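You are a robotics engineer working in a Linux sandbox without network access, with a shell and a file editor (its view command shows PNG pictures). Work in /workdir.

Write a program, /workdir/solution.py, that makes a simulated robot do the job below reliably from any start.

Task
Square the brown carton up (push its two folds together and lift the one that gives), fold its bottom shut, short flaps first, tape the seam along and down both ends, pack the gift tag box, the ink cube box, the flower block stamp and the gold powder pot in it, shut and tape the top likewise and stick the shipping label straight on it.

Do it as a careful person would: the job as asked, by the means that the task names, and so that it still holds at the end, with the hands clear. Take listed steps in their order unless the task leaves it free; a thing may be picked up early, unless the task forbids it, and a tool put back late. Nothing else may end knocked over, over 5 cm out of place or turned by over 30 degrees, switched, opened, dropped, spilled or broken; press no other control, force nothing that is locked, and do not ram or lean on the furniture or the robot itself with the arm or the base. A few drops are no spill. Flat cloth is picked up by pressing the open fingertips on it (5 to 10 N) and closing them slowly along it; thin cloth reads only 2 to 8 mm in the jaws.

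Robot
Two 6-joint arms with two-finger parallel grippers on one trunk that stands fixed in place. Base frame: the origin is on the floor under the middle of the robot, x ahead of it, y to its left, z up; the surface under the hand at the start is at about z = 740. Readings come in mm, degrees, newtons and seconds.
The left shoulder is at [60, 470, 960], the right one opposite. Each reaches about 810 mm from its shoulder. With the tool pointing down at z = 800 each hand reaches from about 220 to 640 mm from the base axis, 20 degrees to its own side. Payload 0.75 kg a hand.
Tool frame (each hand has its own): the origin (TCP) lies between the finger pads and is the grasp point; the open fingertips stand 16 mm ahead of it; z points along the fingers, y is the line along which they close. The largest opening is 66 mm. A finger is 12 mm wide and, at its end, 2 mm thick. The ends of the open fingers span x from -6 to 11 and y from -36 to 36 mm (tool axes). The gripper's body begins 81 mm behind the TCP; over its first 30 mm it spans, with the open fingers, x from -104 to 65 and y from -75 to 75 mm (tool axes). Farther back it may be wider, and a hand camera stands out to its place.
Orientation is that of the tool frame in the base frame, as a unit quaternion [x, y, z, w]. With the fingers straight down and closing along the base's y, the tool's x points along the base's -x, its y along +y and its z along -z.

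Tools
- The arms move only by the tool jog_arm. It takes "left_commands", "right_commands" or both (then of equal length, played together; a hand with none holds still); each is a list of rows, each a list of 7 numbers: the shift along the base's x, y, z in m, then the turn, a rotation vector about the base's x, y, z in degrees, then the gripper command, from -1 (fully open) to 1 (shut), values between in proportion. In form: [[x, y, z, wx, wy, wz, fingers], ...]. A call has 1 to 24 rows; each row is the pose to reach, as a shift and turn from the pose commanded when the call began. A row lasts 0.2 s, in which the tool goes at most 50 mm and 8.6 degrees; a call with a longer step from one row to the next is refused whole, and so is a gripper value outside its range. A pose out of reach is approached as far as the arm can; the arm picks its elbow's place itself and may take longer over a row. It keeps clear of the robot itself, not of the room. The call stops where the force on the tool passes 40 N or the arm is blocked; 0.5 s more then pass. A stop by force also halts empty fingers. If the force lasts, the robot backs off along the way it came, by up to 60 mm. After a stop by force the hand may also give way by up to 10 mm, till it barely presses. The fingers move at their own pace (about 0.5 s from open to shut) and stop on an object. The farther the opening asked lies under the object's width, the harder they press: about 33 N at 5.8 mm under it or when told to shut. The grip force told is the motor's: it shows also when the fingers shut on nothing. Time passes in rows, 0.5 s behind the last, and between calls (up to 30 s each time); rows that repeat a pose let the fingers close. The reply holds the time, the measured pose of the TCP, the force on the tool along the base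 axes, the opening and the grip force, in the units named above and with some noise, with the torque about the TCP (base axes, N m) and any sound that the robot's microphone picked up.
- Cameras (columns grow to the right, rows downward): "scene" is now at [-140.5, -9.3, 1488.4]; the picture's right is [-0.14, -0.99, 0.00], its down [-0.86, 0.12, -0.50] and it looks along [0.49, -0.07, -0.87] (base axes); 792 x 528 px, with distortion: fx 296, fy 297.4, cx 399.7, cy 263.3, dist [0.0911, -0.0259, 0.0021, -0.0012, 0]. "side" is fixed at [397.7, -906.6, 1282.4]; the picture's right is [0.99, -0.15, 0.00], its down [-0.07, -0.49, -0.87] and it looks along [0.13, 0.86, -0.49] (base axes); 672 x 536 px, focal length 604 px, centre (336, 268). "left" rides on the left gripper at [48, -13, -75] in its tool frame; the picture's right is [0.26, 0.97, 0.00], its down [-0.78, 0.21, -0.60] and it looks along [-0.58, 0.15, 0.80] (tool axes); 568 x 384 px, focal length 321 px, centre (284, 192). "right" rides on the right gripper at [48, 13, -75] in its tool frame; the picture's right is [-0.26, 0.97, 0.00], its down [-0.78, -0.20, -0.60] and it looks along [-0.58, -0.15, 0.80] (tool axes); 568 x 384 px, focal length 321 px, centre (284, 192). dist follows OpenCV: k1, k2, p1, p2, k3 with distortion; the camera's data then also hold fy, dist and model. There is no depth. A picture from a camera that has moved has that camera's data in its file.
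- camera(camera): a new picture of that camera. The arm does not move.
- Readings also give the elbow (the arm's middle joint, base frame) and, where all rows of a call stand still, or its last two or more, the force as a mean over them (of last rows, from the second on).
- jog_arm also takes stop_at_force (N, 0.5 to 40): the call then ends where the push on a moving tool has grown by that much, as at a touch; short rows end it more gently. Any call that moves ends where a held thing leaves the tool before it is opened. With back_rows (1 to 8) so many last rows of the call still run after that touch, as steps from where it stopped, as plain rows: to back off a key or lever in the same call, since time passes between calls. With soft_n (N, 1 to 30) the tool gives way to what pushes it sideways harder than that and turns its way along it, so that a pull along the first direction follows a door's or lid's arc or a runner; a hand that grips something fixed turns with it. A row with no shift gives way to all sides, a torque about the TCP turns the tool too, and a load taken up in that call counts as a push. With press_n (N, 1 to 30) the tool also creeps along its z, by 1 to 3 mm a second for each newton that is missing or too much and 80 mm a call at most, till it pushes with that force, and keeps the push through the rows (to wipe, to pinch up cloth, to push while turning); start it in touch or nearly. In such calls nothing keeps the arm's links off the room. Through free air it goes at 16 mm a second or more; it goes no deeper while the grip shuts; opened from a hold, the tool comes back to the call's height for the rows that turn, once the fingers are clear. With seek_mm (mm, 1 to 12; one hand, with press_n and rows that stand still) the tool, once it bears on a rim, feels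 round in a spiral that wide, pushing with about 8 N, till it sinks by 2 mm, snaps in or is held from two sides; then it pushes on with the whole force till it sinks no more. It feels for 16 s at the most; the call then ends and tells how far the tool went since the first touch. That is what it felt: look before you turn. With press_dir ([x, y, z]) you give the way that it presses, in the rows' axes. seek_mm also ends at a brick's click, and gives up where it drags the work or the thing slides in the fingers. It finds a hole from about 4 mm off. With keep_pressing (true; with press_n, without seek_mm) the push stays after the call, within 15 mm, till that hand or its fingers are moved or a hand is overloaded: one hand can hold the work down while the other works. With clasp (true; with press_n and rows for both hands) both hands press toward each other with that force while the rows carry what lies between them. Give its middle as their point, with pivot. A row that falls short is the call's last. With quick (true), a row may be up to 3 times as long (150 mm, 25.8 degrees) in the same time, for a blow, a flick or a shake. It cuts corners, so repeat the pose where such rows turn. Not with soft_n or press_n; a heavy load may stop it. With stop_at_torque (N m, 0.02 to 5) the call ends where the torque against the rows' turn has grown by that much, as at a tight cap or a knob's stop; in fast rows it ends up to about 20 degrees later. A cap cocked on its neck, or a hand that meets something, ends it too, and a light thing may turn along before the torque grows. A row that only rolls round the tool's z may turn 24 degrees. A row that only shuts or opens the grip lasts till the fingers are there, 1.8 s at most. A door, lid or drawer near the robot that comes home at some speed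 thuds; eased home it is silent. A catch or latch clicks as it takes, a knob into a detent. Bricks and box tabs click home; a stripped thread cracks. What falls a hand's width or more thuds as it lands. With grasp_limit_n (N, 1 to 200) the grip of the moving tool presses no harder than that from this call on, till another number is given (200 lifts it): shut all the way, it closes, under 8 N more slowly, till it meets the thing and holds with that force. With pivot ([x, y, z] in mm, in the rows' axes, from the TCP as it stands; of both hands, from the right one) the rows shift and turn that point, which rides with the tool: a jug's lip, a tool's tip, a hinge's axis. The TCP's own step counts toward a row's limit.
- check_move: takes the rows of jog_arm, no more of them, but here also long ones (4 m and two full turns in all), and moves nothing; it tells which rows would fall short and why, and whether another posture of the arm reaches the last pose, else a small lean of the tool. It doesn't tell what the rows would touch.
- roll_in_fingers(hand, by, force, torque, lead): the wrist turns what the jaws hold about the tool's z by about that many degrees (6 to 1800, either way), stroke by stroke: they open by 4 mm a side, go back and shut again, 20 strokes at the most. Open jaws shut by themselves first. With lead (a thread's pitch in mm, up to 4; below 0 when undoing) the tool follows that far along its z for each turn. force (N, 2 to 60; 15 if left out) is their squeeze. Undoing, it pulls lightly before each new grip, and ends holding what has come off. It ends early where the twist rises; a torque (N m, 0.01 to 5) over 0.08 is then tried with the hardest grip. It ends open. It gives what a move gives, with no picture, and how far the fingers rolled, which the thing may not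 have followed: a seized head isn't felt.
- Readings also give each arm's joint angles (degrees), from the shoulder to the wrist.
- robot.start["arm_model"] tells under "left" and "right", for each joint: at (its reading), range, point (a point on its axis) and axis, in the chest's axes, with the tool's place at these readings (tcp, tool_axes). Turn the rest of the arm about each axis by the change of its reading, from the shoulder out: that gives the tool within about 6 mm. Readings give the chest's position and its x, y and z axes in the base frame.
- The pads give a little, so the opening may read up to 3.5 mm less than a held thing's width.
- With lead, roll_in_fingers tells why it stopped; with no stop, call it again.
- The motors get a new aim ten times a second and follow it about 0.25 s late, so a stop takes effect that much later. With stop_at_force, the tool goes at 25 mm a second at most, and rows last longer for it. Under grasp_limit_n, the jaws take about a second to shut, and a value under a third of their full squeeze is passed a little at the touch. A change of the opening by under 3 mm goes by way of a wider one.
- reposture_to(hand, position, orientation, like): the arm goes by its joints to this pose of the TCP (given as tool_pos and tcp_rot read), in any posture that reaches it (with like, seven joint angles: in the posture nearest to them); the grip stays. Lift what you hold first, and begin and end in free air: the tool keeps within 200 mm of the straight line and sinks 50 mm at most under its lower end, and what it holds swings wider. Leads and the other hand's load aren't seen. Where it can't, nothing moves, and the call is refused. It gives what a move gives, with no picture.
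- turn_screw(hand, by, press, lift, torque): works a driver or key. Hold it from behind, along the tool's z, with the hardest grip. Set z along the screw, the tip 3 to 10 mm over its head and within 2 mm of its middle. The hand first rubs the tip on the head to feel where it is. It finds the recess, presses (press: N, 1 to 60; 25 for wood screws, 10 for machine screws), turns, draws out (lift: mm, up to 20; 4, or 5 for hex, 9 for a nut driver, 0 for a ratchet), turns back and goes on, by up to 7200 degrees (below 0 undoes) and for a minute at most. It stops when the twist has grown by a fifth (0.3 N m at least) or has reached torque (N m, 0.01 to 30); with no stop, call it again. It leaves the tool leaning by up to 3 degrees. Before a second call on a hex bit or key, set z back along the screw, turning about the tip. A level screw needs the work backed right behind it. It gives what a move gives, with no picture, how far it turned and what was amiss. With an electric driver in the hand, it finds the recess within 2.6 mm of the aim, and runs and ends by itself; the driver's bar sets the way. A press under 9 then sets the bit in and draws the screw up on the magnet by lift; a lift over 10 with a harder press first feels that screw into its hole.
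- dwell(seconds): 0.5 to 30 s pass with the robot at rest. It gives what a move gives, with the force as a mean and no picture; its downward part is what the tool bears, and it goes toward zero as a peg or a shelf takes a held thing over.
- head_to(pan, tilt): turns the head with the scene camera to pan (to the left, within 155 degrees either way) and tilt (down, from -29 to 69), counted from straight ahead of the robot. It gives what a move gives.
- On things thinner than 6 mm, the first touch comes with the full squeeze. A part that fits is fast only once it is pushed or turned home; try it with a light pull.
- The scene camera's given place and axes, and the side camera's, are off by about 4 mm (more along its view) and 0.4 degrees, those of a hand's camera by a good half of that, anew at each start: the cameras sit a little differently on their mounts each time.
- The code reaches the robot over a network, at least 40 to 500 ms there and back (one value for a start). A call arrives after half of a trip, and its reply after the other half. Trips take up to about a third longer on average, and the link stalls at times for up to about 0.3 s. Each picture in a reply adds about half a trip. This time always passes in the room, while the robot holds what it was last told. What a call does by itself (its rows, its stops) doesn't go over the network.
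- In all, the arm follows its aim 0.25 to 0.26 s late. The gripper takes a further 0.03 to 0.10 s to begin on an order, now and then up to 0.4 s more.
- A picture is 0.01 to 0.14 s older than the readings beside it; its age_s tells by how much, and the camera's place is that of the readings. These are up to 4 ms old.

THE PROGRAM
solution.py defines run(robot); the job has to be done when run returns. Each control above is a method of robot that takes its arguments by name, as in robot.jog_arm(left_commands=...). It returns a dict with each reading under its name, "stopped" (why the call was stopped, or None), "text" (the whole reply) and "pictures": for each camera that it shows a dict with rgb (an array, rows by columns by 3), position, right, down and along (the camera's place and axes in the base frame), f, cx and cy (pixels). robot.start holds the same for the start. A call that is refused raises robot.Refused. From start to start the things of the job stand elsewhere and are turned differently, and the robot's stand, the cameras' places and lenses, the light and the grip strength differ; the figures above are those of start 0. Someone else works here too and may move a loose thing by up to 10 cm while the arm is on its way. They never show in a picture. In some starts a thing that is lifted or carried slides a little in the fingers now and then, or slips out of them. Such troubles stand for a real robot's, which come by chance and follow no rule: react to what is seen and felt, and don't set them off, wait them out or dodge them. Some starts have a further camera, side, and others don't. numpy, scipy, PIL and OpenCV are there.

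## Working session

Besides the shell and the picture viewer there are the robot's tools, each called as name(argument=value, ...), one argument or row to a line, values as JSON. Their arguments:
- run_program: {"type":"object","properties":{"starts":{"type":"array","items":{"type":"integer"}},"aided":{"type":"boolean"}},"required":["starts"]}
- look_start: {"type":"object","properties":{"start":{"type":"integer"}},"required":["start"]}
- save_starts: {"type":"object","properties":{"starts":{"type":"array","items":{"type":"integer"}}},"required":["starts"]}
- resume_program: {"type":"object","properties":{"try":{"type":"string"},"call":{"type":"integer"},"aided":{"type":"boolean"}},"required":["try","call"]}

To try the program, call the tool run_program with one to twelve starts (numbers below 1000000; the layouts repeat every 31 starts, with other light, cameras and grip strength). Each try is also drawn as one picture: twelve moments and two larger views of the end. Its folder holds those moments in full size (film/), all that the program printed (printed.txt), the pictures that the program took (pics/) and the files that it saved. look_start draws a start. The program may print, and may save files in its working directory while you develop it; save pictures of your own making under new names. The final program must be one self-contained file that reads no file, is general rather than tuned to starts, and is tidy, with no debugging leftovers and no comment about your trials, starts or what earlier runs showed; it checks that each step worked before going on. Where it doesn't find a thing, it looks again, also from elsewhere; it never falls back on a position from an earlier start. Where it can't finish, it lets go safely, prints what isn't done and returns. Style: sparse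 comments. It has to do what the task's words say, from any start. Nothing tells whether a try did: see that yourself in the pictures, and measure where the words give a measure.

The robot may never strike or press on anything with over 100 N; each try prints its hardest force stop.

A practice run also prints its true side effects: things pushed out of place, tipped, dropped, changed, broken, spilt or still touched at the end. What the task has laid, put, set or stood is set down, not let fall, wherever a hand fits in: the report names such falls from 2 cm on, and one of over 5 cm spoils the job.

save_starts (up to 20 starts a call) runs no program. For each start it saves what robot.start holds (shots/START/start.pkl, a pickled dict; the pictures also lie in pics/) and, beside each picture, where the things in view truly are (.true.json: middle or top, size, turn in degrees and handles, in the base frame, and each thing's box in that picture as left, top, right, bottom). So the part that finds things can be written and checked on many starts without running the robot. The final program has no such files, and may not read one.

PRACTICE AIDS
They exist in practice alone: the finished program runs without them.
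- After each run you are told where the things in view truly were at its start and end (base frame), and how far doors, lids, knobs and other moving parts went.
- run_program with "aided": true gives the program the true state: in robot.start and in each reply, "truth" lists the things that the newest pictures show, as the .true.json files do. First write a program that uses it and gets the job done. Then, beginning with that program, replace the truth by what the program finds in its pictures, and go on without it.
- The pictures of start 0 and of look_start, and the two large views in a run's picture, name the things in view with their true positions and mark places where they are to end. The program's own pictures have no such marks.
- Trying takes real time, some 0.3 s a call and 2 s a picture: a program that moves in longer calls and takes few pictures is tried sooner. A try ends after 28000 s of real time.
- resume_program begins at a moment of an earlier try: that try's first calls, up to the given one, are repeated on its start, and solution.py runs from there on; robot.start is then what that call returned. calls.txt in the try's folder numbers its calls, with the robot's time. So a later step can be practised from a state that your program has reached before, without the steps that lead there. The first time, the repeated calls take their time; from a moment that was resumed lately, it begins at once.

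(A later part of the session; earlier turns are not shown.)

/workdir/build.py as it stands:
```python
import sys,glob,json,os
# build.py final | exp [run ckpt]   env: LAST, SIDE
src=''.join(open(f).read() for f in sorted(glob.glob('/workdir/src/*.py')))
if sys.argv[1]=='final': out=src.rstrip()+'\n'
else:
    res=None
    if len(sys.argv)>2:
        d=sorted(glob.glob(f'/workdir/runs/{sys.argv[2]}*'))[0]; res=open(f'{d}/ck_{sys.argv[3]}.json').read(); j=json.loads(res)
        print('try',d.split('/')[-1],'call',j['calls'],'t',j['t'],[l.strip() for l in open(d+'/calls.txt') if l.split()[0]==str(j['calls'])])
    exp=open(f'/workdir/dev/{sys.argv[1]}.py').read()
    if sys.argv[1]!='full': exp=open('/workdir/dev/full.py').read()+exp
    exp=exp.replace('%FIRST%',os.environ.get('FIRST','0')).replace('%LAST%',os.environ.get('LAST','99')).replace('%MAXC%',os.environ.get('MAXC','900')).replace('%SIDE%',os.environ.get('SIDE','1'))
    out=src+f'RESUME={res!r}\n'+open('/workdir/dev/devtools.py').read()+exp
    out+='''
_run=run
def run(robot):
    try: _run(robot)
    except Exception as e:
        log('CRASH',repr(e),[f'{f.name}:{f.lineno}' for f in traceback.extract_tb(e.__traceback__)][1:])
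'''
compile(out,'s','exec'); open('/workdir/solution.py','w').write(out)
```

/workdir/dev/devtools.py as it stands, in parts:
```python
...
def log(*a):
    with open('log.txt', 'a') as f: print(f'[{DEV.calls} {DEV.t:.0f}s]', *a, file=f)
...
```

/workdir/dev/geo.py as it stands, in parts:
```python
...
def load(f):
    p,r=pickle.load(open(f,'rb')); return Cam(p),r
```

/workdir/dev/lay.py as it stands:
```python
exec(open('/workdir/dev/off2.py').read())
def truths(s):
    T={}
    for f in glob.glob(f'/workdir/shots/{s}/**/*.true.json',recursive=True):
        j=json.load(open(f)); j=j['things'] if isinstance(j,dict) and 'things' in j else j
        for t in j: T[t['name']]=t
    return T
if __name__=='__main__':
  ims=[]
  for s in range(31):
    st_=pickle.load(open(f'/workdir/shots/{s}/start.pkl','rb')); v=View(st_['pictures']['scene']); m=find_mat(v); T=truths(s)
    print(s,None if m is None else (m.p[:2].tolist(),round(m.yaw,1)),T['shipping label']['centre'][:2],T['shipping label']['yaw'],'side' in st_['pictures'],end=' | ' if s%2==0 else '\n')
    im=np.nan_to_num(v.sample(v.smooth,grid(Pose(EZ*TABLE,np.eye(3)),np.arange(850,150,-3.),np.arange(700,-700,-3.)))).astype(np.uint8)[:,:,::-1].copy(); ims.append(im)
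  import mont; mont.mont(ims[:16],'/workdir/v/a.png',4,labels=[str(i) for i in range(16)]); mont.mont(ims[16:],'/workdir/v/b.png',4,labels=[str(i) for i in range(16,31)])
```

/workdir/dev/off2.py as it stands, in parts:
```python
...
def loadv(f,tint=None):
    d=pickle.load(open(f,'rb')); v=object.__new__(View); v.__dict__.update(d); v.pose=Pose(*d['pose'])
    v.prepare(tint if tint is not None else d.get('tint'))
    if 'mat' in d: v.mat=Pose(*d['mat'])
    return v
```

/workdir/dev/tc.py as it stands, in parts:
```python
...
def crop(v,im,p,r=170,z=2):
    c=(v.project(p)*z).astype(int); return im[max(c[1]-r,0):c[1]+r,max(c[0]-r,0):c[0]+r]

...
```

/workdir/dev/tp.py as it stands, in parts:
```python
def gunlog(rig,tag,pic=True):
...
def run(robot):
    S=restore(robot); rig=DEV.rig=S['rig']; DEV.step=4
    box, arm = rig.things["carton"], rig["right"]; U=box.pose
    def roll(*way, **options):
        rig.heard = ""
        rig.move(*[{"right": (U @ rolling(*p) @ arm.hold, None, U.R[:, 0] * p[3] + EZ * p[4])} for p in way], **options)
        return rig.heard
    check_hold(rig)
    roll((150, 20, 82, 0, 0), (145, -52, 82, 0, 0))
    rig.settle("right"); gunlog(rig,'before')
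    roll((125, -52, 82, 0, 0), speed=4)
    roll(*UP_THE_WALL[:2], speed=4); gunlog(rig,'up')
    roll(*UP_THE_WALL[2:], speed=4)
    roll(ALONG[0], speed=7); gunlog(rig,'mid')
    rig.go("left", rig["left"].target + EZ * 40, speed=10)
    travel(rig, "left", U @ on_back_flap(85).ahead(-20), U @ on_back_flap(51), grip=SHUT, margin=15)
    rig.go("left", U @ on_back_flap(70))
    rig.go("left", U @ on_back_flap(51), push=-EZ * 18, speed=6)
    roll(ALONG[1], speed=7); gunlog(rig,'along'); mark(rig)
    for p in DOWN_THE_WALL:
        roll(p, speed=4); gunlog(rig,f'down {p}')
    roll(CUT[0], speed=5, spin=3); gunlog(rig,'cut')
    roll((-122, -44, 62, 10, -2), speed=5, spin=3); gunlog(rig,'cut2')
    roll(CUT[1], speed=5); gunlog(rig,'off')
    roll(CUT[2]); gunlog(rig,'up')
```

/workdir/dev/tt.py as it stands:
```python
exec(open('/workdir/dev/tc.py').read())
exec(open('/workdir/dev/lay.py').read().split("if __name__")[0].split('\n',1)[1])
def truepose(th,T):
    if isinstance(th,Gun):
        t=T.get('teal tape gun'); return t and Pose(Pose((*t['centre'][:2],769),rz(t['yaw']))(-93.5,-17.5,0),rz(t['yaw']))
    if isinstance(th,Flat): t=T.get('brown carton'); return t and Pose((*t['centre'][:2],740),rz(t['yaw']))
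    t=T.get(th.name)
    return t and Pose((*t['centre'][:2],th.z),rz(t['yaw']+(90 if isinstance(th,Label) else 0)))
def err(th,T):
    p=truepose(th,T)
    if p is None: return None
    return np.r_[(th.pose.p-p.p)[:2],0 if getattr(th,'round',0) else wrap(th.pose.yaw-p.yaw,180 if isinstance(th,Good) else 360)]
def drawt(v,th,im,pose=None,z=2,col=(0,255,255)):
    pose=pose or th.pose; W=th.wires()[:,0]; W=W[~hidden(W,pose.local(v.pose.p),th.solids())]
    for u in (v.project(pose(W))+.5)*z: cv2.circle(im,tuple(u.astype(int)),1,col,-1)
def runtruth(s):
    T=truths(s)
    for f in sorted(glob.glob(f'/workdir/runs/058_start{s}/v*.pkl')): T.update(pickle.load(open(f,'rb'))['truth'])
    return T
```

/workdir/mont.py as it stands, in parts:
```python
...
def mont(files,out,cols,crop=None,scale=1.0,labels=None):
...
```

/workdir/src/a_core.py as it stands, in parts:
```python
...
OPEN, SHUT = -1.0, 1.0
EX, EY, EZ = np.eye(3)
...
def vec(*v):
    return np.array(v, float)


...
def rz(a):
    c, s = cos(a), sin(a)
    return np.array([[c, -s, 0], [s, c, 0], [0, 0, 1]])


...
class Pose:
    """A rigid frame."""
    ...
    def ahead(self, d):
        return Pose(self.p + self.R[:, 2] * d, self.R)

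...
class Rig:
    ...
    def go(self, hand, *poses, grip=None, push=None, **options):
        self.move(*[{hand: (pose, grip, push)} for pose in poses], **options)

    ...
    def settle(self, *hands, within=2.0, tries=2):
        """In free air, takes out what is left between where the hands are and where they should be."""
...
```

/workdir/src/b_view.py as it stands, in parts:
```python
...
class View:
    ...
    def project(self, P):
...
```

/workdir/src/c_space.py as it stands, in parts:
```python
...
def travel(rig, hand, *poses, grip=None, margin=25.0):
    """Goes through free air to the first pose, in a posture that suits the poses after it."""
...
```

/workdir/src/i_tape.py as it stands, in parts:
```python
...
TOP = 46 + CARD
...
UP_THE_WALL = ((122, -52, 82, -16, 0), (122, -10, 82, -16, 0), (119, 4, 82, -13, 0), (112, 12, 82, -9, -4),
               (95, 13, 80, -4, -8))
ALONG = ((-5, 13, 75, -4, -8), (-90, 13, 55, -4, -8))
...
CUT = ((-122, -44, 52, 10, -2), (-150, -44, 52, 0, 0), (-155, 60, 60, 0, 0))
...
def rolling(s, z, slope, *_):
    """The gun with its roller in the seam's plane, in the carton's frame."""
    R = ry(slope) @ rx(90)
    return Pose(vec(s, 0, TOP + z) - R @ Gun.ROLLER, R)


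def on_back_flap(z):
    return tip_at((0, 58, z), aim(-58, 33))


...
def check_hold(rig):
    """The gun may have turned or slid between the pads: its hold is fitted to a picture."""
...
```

```bash
cd /workdir; python3 - <<'E'
s=open('dev/tp.py').read()
s=s[:s.index("    check_hold(rig)")]
s=s.replace("rolling(*p) @ arm.hold","(rolling(*p)+EY*Y[0]) @ arm.hold").replace("    def roll(","    Y=[0]\n    def roll(")
s+='''    check_hold(rig)
    roll((150, 20, 82, 0, 0), (145, -44, 82, 0, 0))
    rig.settle("right")
    roll((125, -44, 82, 0, 0), speed=4)
    roll((122, -44, 82, -16, 0),(122, -10, 82, -16, 0), speed=4)
    roll(*UP_THE_WALL[2:], speed=4)
    roll(ALONG[0], speed=7)
    rig.go("left", rig["left"].target + EZ * 40, speed=10)
    travel(rig, "left", U @ on_back_flap(85).ahead(-20), U @ on_back_flap(51), grip=SHUT, margin=15)
    rig.go("left", U @ on_back_flap(70))
    rig.go("left", U @ on_back_flap(51), push=-EZ * 18, speed=6)
    roll(ALONG[1], speed=7)
    for out,y in ((14,0),(0,-50)):
        if y:
            Y[0]=y
            roll((-155,60,60,0,0),(-60,40,60,0,0)); roll((-60,13,60,0,-8),speed=5); roll(ALONG[1], speed=7); gunlog(rig,'again')
        for s,z,sl,a,b in ((-106-out/2, 13, 45, -4, -6),(-120-out, 13, 40, -4, -5),(-128-out, 9, 36, -3, -4),(-132-out, 0, 33, 0, -2),(-128-out/2, -12, 30, 6, -2),(-122, -24, 30, 12, -2),(-122, -44, 30, 12, -2)):
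            roll((s,z,sl,a,b), speed=4); gunlog(rig,f'{out} {s,z,sl}')
        for sl in (40,48,56):
            h=roll((-122,-44,sl,10,-2), speed=5, spin=3); gunlog(rig,f'cut {sl}')
            if 'snap' in h: break
        roll(CUT[1], speed=5)
        roll(CUT[2]); Y[0]=0; roll((-155,90,60,0,0)); gunlog(rig,'up')
    rig.go("left", rig["left"].target + EZ * 50)
    travel(rig, "right", Pose((480, -340, 900), rz(-20)) @ rolling(0, -TOP, 60) @ arm.hold); gunlog(rig,'end')
'''
open('dev/tp2.py','w').write(s)
E
MAXC=800 SIDE=0 python3 build.py tp2 072_start48 t178
```

```text
try 072_start48 call 178 t 492.8 ['178 493.2 s camera']
```

resume_program(
  try="072_start48",
  call=178,
  aided=true,
)

```text
start 48: the program ran to its end; ended at 632 s after 92 calls; force stops 0; side effects: wc gun is still touched; picture: runs/074_start48/film.png
truly, at the start (base frame, mm): gift tag box middle [563.0, 390.0, 763.0], turned 88.0 degrees; brown carton inside top [313.0, 153.0, 818.0], turned -79.0 degrees; ink cube box middle [633.0, 387.0, 761.0], turned 88.0 degrees; flower block stamp middle [489.0, 392.0, 761.0], turned 88.0 degrees; gold powder pot middle [417.0, 395.0, 768.0], turned 88.0 degrees; shipping label middle [395.0, -353.0, 815.0], turned -112.0 degrees; brown carton back bottom flap middle [298.0, -3.0, 751.0], turned to 0.0 degrees (shut 90.0, open 0.0); brown carton right bottom flap middle [307.0, -32.0, 744.0], turned to -0.0 degrees (shut 90.0, open 0.0); brown carton back wall middle [380.0, 13.0, 751.0], turned to 178.0 degrees (shut 90.0, open 0.0); brown carton right wall middle [386.0, -17.0, 744.0], turned to 2.0 degrees (shut 90.0, open 0.0); brown carton front bottom flap middle [269.0, 144.0, 742.0], turned to 0.0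 degrees (shut 90.0, open 0.0); brown carton left bottom flap middle [267.0, 174.0, 748.0], turned to 0.0 degrees (shut 90.0, open 0.0); brown carton left wall middle [346.0, 190.0, 748.0], turned to 2.0 degrees (shut 90.0, open 0.0); brown carton back top flap middle [462.0, 29.0, 751.0], turned to 0.0 degrees (shut 90.0, open 0.0); brown carton front top flap middle [434.0, 176.0, 742.0], turned to 0.0 degrees (shut 90.0, open 0.0); brown carton left top flap middle [424.0, 205.0, 748.0], turned to 0.0 degrees (shut 90.0, open 0.0)
truly, at the end (base frame, mm): brown carton middle [370.0, -179.0, 861.0], turned -33.0 degrees; gift tag box middle [563.0, 390.0, 763.0], turned 88.0 degrees; brown carton inside top [411.0, -115.0, 901.0], turned -33.0 degrees; ink cube box middle [633.0, 388.0, 761.0], turned 88.0 degrees; flower block stamp middle [489.0, 392.0, 761.0], turned 88.0 degrees; gold powder pot middle [417.0, 395.0, 768.0], turned 88.0 degrees; shipping label middle [395.0, -353.0, 815.0], turned -112.0 degrees; teal tape gun middle [460.0, -332.0, 1033.0], turned -23.0 degrees; brown carton back bottom flap middle [432.0, -82.0, 907.0], turned to 90.3 degrees (shut 90.0, open 0.0); brown carton back wall middle [453.0, -50.0, 861.0], turned to 90.1 degrees (shut 90.0, open 0.0); brown carton left bottom flap middle [354.0, -78.0, 903.0], turned to 90.0 degrees (shut 90.0, open 0.0); brown carton right bottom flap middle [469.0, -152.0, 903.0], turned to 90.0 degrees (shut 90.0, open 0.0); brown carton front bottom flap middle [391.0, -147.0, 907.0], turned to 90.1 degrees (shut 90.0, open 0.0); brown carton left wall middle [322.0, -57.0, 861.0], turned to 89.9 degrees (shut 90.0, open 0.0); brown carton right wall middle [501.0, -173.0, 861.0], turned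 to 89.9 degrees (shut 90.0, open 0.0); brown carton back top flap middle [453.0, -50.0, 778.0], turned to -0.2 degrees (shut 90.0, open 0.0)
truly, parts that move: brown carton back bottom flap turns from 90 (shut) to 0 (open) degrees: 0 at the start, 0 to 90.3 on the way, 90.3 at the end; brown carton right bottom flap turns from 90 (shut) to 0 (open) degrees: -0 at the start, -0 to 90 on the way, 90 at the end; brown carton back wall turns from 90 (shut) to 0 (open) degrees: 178 at the start, 90.1 to 178 on the way, 90.1 at the end; brown carton right wall turns from 90 (shut) to 0 (open) degrees: 2 at the start, 2 to 89.9 on the way, 89.9 at the end; brown carton front bottom flap turns from 90 (shut) to 0 (open) degrees: 0 at the start, 0 to 90.3 on the way, 90.1 at the end; brown carton left bottom flap turns from 90 (shut) to 0 (open) degrees: 0 at the start, 0 to 90 on the way, 90 at the end; brown carton left wall turns from 90 (shut) to 0 (open) degrees: 2 at the start, 2 to 89.9 on the way, 89.9 at the end; brown carton back top flap turns from 90 (shut) to 0 (open) degrees: 0 at the start, -1.6 to 0 on the way, -0.2 at the end
```

```bash
cd /workdir; cat runs/074_start48/log.txt | sed -E 's/boxerr.*tilt [0-9.]+ true/true/; s/Cerr.*//' | cut -c1-220; ls runs/074_start48/*side.jpg | tail -30 | xargs -n1 basename | tr '\n' ' '
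```

```text
[179 493s] hold [ 0.2 -0.   0.5] [-0.   2.1  0. ] tilt 91.8 92
[184 504s]   text: heard: rip
[185 508s]   text: heard: rip, rip
[186 513s]   text: heard: rip, rip, rip
[193 532s]   text: heard: rip, rip, rip
[194 536s]   text: heard: rip
[196 536s] 14 (-113.0, 13, 45) aim [-114.9   -2.8   12.7] 45.0 believed [-131.3   -7.7    1.1] 47.4 F[ 3.9 -6.9 -4.6] true [-124.3   -5.6   -2.6] 47.5 tilt 89 
[199 540s] 14 (-134, 13, 40) aim [-135.8   -2.7   12.4] 39.8 believed [-148.3  -11.6   -2.5] 42.2 F[ 8.2 -8.2 -5.8] true [-139.3   -6.5   -3.6] 41.6 tilt 88 
[202 544s] 14 (-142, 9, 36) aim [-143.8   -2.8    8.4] 35.8 believed [-152.3   -9.9   -3. ] 37.7 F[ 6.5 -6.6 -3.9] true [-144.9   -6.1   -5.9] 38.0 tilt 89 
[205 547s] 14 (-146, 0, 33) aim [-147.8   -2.8   -0.6] 32.8 believed [-148.7   -8.6   -7.4] 34.5 F[ 5.7 -5.6 -3.3] true [-140.1   -4.8   -8.4] 34.1 tilt 89 
[208 550s] 14 (-135.0, -12, 30) aim [-136.8   -2.9  -12.6] 29.8 believed [-130.8  -10.5  -20. ] 30.9 F[-3.1 -0.9 -1.6] true [-124.2   -4.8  -23.5] 31.6 tilt 89 
[209 553s]   text: heard: rip
[211 553s] 14 (-122, -24, 30) aim [-123.7   -3.   -24.5] 29.8 believed [-120.   -11.   -31.7] 32.1 F[-16.5   8.7  -5.4] true [-122.    -4.   -44.9] 37.3 tilt 89 
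[214 556s] 14 (-122, -44, 30) aim [-126.3   -1.2  -44.6] 29.8 believed [-120.5   -9.2  -51.9] 31.6 F[-10.8   1.4   0.8] true [-123.2   -1.7  -66. ] 37.3 tilt 89 
[217 560s] cut 40 aim [-126.5   -1.3  -44.5] 39.9 believed [-117.7   -9.4  -50.7] 40.9 F[-12.8  10.2  -6. ] true [-122.3   -1.7  -63.9] 46.4 tilt 90 
[218 563s]   text: heard: snap
[220 563s] cut 48 aim [-126.6   -1.2  -44.5] 47.8 believed [-118.2   -7.3  -46.3] 48.4 F[-12.4  10.3  -3.6] true [-125.1   -1.1  -57.4] 53.9 tilt 90 
[225 569s] up aim [-159.9   -0.    89.4] 59.8 believed [-161.8   -3.7   86.9] 60.6 F[  4.8 -10.8 -11.1] true [-169.5    1.1   78.1] 65.8 tilt 90 
[230 578s] again aim [-95.3 -51.3  12.9] 54.9 believed [-97.8 -53.6  15.6] 54.6 F[ 4.7 -4.9  2.9] true [-86.9 -50.8  13.5] 53.3 tilt 90 
[233 582s] 0 (-106.0, 13, 45) aim [-111.4  -51.1   12.8] 44.8 believed [-114.9  -54.8   13.6] 45.2 F[ 7.6 -7.  -0.9] true [-104.   -50.7   13.4] 43.7 tilt 90 
[236 586s] 0 (-120, 13, 40) aim [-125.4  -51.    12.7] 39.8 believed [-135.   -59.6    0.3] 41.9 F[ 7.3 -8.  -6.5] true [-127.5  -53.4   -2.8] 42.0 tilt 89 
[239 589s] 0 (-128, 9, 36) aim [-133.5  -51.     9.2] 36.0 believed [-140.8  -59.3   -1.5] 38.0 F[ 6.7 -7.1 -6.9] true [-131.6  -53.3   -3.2] 37.5 tilt 89 
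[242 592s] 0 (-132, 0, 33) aim [-137.5  -51.     0.2] 33.0 believed [-137.8  -58.1   -6.1] 34.4 F[ 5.8 -5.7 -3.6] true [-129.4  -51.7   -7.5] 34.2 tilt 90 
[245 596s] 0 (-128.0, -12, 30) aim [-133.5  -51.1  -11.8] 30.0 believed [-130.9  -57.5  -18.7] 31.6 F[-4.8  1.3 -0.6] true [-124.2  -51.5  -24.3] 32.7 tilt 90 
[248 599s] 0 (-122, -24, 30) aim [-128.4  -50.3  -24.4] 29.8 believed [-121.9  -59.5  -30.2] 31.1 F[-8.5 -0.3  1.1] true [-123.7  -50.1  -44.6] 36.4 tilt 90 
[251 602s] 0 (-122, -44, 30) aim [-128.5  -50.6  -44.3] 29.8 believed [-121.   -59.1  -49.6] 31.1 F[-8.7  0.3  0.5] true [-121.8  -49.9  -62.8] 35.9 tilt 90 
[254 606s] cut 40 aim [-129.2  -50.   -43.9] 40.0 believed [-118.3  -59.1  -48. ] 40.5 F[-11.    8.8  -5.6] true [-124.1  -49.1  -62.2] 46.5 tilt 90 
[257 609s] cut 48 aim [-129.2  -50.   -43.9] 48.0 believed [-118.8  -56.8  -45.9] 48.2 F[-11.3   7.9  -3.3] true [-124.6  -49.   -57.4] 53.6 tilt 91 
[260 612s] cut 56 aim [-129.1  -49.9  -44.3] 55.9 believed [-121.3  -53.4  -42.1] 56.2 F[-11.4   8.4  -0.6] true [-128.1  -49.5  -52.2] 61.3 tilt 91 
[265 620s] up aim [-161.3    1.5   89.4] 59.9 believed [-162.2   -3.3   86.7] 60.6 F[  5.1 -11.  -11.7] true [-170.6    2.    78.1] 66.0 tilt 91 
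[270 631s] end aim [ 179.8 -152.1   -9.5] 60.5 believed [ 178.3 -151.4  -13.2] 60.8 F[-0.5  0.9 -0.1] true [ 173.8 -155.7  -21.9] 64.1 tilt 89 
v195_side.jpg v198_side.jpg v201_side.jpg v204_side.jpg v207_side.jpg v210_side.jpg v213_side.jpg v216_side.jpg v219_side.jpg v224_side.jpg v229_side.jpg v232_side.jpg v235_side.jpg v238_side.jpg v241_side.jpg v244_side.jpg v247_side.jpg v250_side.jpg v253_side.jpg v256_side.jpg v259_side.jpg v264_side.jpg v269_side.jpg 
```

```bash
cd /workdir; python3 - <<'E'
exec(open('/workdir/dev/tt.py').read())
D='runs/074_start48'
ims=[];labs=[]
for c in (196,202,208,211,214,220,225,270):
    v=loadv(f'{D}/v{c:03d}_scene.pkl')
    im=cv2.resize(v.rgb[:,:,::-1],None,fx=3,fy=3,interpolation=cv2.INTER_CUBIC); im=(255*(im/255.)**.65).astype(np.uint8)
    ims.append(crop(v,im,vec(340,-70,890),150,3)); labs.append(str(c))
for c in (198,210,219,224):
    im=cv2.imread(f'{D}/v{c}_side.jpg'); ims.append(cv2.resize(im[130:330,130:330],(300,300),interpolation=cv2.INTER_CUBIC)); labs.append(str(c))
mont.mont(ims,'/workdir/v/a.png',4,labels=labs)
E
```

```text
(no output)
```

View /workdir/v/a.png

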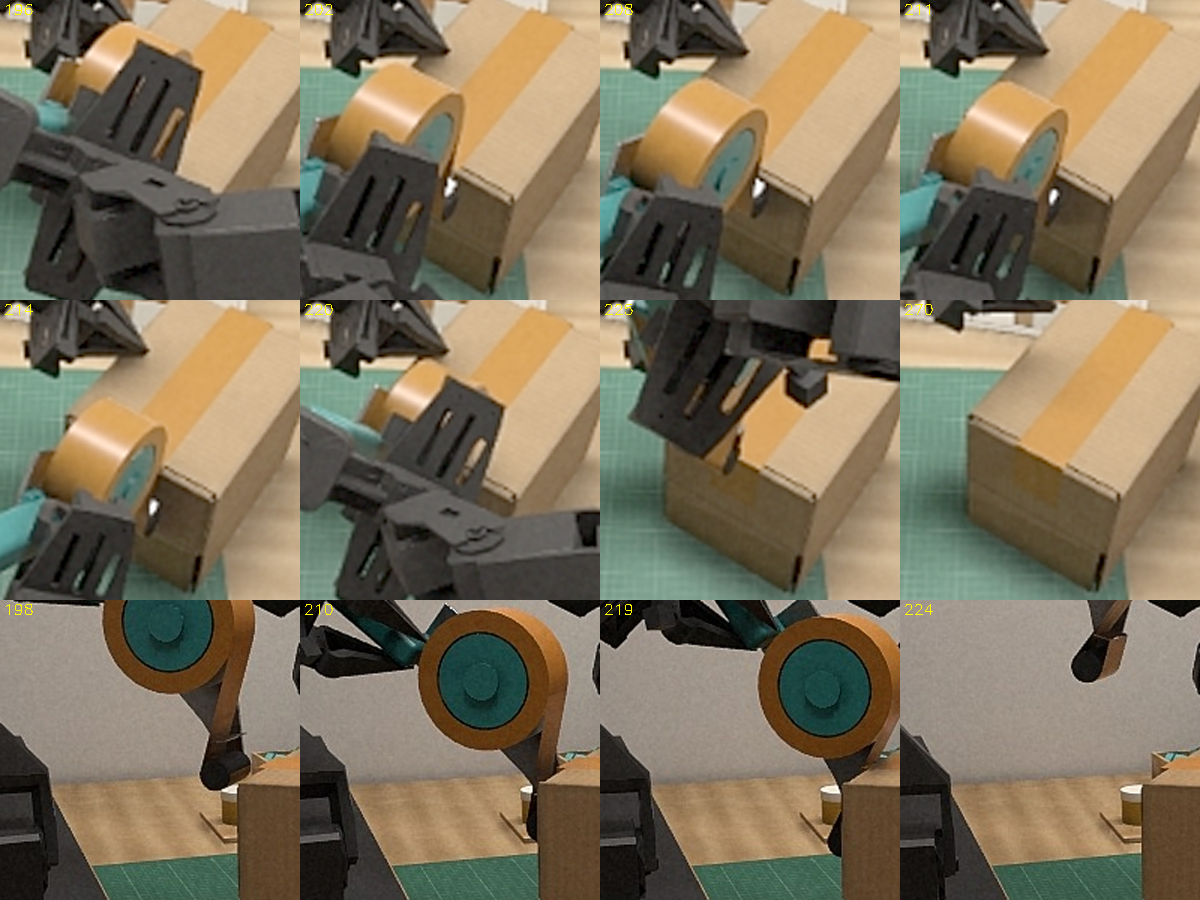

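```bash
cd /workdir; cat src/e_carton.py; grep -n "def grid" -A8 src/*.py; grep -n "class View" -A62 src/b_view.py; cat > dev/d19.py <<'E'
exec(open('/workdir/dev/tt.py').read())
import re,json
def boxat(D,c):
    j=json.load(open(f'{D}/ck_t{c}.json'))
    def find(o):
        if isinstance(o,dict):
            if o.get('__o')=='Carton': return o
            for v in o.values():
                r=find(v)
                if r: return r
        elif isinstance(o,list):
            for v in o:
                r=find(v)
                if r: return r
    b=dict((k if isinstance(k,str) else str(k),v) for k,v in find(j['state'])['v']['__d']); P=dict(b['pose']['v']['__d'])
    return Pose(P['p']['__a'],P['R']['__a'])
def wall(v,U):
    ys,ds=np.arange(-75,76,1.),np.arange(-20,100,1.)
    P=np.array([[U(-108.5,-y,TOP-d) if d>=0 else U(-108.5-d,-y,TOP) for y in ys] for d in ds]); uv=v.project(P.reshape(-1,3)).reshape(len(ds),len(ys),2).astype(np.float32)
    im=cv2.remap(v.rgb[:,:,::-1].copy(),uv[...,0],uv[...,1],cv2.INTER_CUBIC); im=(255*(im/255.)**.55).astype(np.uint8)
    im=cv2.resize(im,None,fx=1.3,fy=1.3)
    for d in (0,25,50,75): cv2.line(im,(0,int((d+20)*1.3)),(14,int((d+20)*1.3)),(255,0,0),1)
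    return im
CASES=[]
for D in sorted(glob.glob('/workdir/runs/07[12]*')):
    for c in [int(m) for m in re.findall(r'\[(\d+) \d+s\] cover',open(D+'/log.txt').read())][-2:]:
        CASES.append((D,c))
if __name__=='__main__':
    ims=[];labs=[]
    for D,c in CASES:
        ims.append(wall(loadv(f'{D}/v{c:03d}_scene.pkl'),boxat(D,c))); labs.append(D[-3:]+f' {c}')
    v=loadv('/workdir/runs/074_start48/v270_scene.pkl'); ims.append(wall(v,Pose((411.5,-115,861),rz(-33)))); labs.append('074')
    mont.mont(ims,'/workdir/v/a.png',8,labels=labs)
E
python3 dev/d19.py
```

```text
# ---------------------------------------------------------------- the carton's shape

LENGTH, WIDTH, CARD, FLAP = 105.0, 75.0, 3.5, 75.0
SHORT, LONG = ((1, 0), (-1, 0)), ((0, 1), (0, -1))


def hinge_of(n):
    """Half the box's size along the wall's normal n, the hinge's height and half the flap's width."""
    return (LENGTH, 42.0, WIDTH - 3) if n[0] else (WIDTH, 46.0, LENGTH - 3)


class Carton:
    """The squared carton. Its frame has x along the seam and z towards the end being worked on."""

    locked, taped, site, expected = False, False, None, ()

    def __init__(self, pose, shear=0):
        self.pose, self.shear = pose, shear
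        self.flaps = {(n, end): 0.0 for n in SHORT + LONG for end in (1, -1)}

    def leanings(self):
        """The carton may lean a little more or less until folded flaps hold it square."""
        out = [copy.copy(self) for _ in range(1 if self.locked else 3)]
        for box, more in zip(out, (0, -4, 4)):
            box.shear += more
        return out

    @staticmethod
    def hinge(n, angle, end=1):
        """A flap's frame on its hinge: x runs out along the flap, z out of its outer face."""
        half, height, _ = hinge_of(n)
        out, up = vec(*n, 0), EZ * end
        along, normal = up * cos(angle) - out * sin(angle), out * cos(angle) + up * sin(angle)
        return Pose(out * half + up * height, np.column_stack([along, np.cross(normal, along), normal]))

    def plates(self):
        walls = {n: block(self.hinge(n, 0), (-2 * hinge_of(n)[1], -hinge_of(n)[2] - 5, 0),
                          (0, hinge_of(n)[2] + 5, CARD)) for n in SHORT + LONG}
        flaps = {(n, end): block(self.hinge(n, angle, end), (0, -hinge_of(n)[2], 0), (FLAP, hinge_of(n)[2], CARD))
                 for (n, end), angle in self.flaps.items()}
        return {**walls, **flaps}

    def blocks(self):
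        return [(self.pose @ pose, half) for pose, half in self.plates().values()]

    def shut(self, end=1):
        return min(self.flaps[n, end] for n in LONG) > 80

    def set_shut(self):
        self.flaps.update({(n, 1): 90.0 for n in SHORT + LONG})

    def fit(self, views, reach, swing, loose):
        """Fits the pose and, within loose degrees, the flaps at the worked end. Returns the fitted copy."""
        plates = self.plates()
        x, y, z = LENGTH + CARD - 1, WIDTH + CARD - 1, CARD / 2
        corners = np.concatenate([wire((a, b, -44), (a, b, 44)) for a in (-x, x) for b in (-y, y)])
        skew = np.eye(3) + np.outer(EY, EX) * sin(self.shear)
        parts, angles = [Part([corners @ skew], blocks=plates.values())], {}
        for (n, end), angle in self.flaps.items():
            half = hinge_of(n)[2]
            sides = np.concatenate([wire((0, s * half, z), (FLAP, s * half, z)) for s in (1, -1)])
            rim, fold = (wire((r, half, z), (r, -half, z)) for r in (FLAP, 0))
            off = np.arange(-(loose // 3), loose // 3 + 1) * 3.0 if end > 0 else np.zeros(1)
            off = off[(off <= 0) | (angle + off <= 93)]
            angles[n, end] = angle + off
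            shown = [(not (self.shut(end) and n[0]), not (self.shut(end) and a > 80), min(1, abs(a) / 40))
                     for a in angle + off]
            parts.append(Part([self.hinge(n, a, end)(np.r_[sides, rim, fold]) @ skew for a in angle + off],
                              np.repeat(shown, (len(sides), len(rim), len(fold)), axis=1),
                              3 * (off / (loose + 1)) ** 2, [b for key, b in plates.items() if key != (n, end)]))
        edges = [Edges(v, self.pose.p, 190 + reach, "brown") for v in views]
        pose, shapes, quality, count = match(edges, self.pose, parts, reach, swing)
        fitted = copy.copy(self)
        fitted.pose = pose
        fitted.flaps = {key: angles[key][k] for key, k in zip(self.flaps, shapes[1:])}
        return fitted, quality, count


src/b_view.py:73:def grid(plane, xs, ys):
src/b_view.py-74-    X, Y = np.meshgrid(xs, ys, indexing="ij")
src/b_view.py-75-    return plane(np.stack([X, Y, np.zeros_like(X)], -1))
src/b_view.py-76-
src/b_view.py-77-
src/b_view.py-78-def blobs(mask, least):
src/b_view.py-79-    """The pixel lists (row, column) of the mask's regions, largest first."""
src/b_view.py-80-    count, labels, stats, _ = cv2.connectedComponentsWithStats(mask.astype(np.uint8), connectivity=4)
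src/b_view.py-81-    order = sorted(range(1, count), key=lambda i: -stats[i, cv2.CC_STAT_AREA])
10:class View:
11-    """A picture with its camera."""
12-
13-    def __init__(self, picture, tint=None):
14-        self.rgb = np.asarray(picture["rgb"])
15-        u, _, v = np.linalg.svd(np.column_stack([picture["right"], picture["down"], picture["along"]]))
16-        self.pose = Pose(picture["position"], u @ v)
17-        self.focal = vec(picture["f"], picture.get("fy", picture["f"]))
18-        self.centre = vec(picture["cx"], picture["cy"]) - 0.5
19-        self.lens = np.array(picture.get("dist", np.zeros(5)), float)
20-        self.prepare(tint)
21-
22-    def prepare(self, tint):
23-        """Evens out the camera's brightness and colour cast; without a tint, by the mat's green."""
24-        self.smooth = cv2.GaussianBlur(self.rgb.astype(np.float32), (0, 0), 0.7)
25-        r, g, b = cv2.split(self.smooth)
26-        mat = (g > 1.2 * r + 3) & (g < 1.9 * r) & (g > b) & (g > 35)
27-        if tint is None and mat.sum() > 1500:
28-            tint = MAT_COLOUR / np.median(self.smooth[mat], axis=0)
29-        self.tint = tint
30-        if tint is not None:
31-            self.smooth *= tint.astype(np.float32)
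32-        r, g, b = cv2.split(self.smooth)
33-        self.green = ramp((g - r) / (g + r + 12), 0.04, 0.14) * (1 - self.colour("teal"))
34-        self.brown = ramp((r - b) / (r + b + 12), 0.03, 0.12)
35-
36-    def colour(self, name):
37-        """How much each pixel has a colour, from 0 to 1."""
38-        if name.startswith("not "):
39-            return 1 - self.colour(name[4:])
40-        if " or " in name:
41-            return np.maximum(*map(self.colour, name.split(" or ", 1)))
42-        r, g, b = cv2.split(self.smooth + 6)
43-        most, least = np.maximum(np.maximum(r, g), b), np.minimum(np.minimum(r, g), b)
44-        return {"brown": lambda: self.brown,
45-                "white": lambda: ramp(least, 105, 140) * ramp(least / most, 0.72, 0.84),
46-                "dark": lambda: 1 - ramp(most, 85, 135), "light": lambda: ramp(most, 115, 160),
47-                "teal": lambda: ramp(g / r, 1.12, 1.3) * np.maximum(ramp(b / g, 0.87, 0.93), ramp(g / r, 1.7, 2)),
48-                "purple": lambda: ramp(np.minimum(r, b) / g, 1.02, 1.12)}[name]()
49-
50-    def project(self, P):
51-        q = self.pose.local(P)
52-        depth = np.maximum(q[..., 2], 1e-3)
53-        x, y = np.clip(q[..., 0] / depth, -1.8, 1.8), np.clip(q[..., 1] / depth, -1.8, 1.8)
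54-        k1, k2, p1, p2, k3 = self.lens
55-        r = x * x + y * y
56-        gain = 1 + r * (k1 + r * (k2 + r * k3))
57-        bent = [x * gain + 2 * p1 * x * y + p2 * (r + 2 * x * x), y * gain + p1 * (r + 2 * y * y) + 2 * p2 * x * y]
58-        return np.stack(bent, -1) * self.focal + self.centre
59-
60-    def local_rays(self, uv):
61-        uv = np.asarray(uv, float)
62-        if not uv.size:
63-            return np.zeros((0, 3))
64-        flat = cv2.undistortPoints(((uv - self.centre) / self.focal).reshape(-1, 1, 2), np.eye(3), self.lens)
65-        return np.concatenate([flat.reshape(uv.shape), np.ones(uv.shape[:-1] + (1,))], -1)
66-
67-    def sample(self, image, P):
68-        """The image's values at a 2-D array of points; NaN outside."""
69-        uv = self.project(P).astype(np.float32)
70-        return cv2.remap(image, uv[..., 0], uv[..., 1], cv2.INTER_LINEAR, borderValue=(np.nan,) * 3)
71-
72-
```

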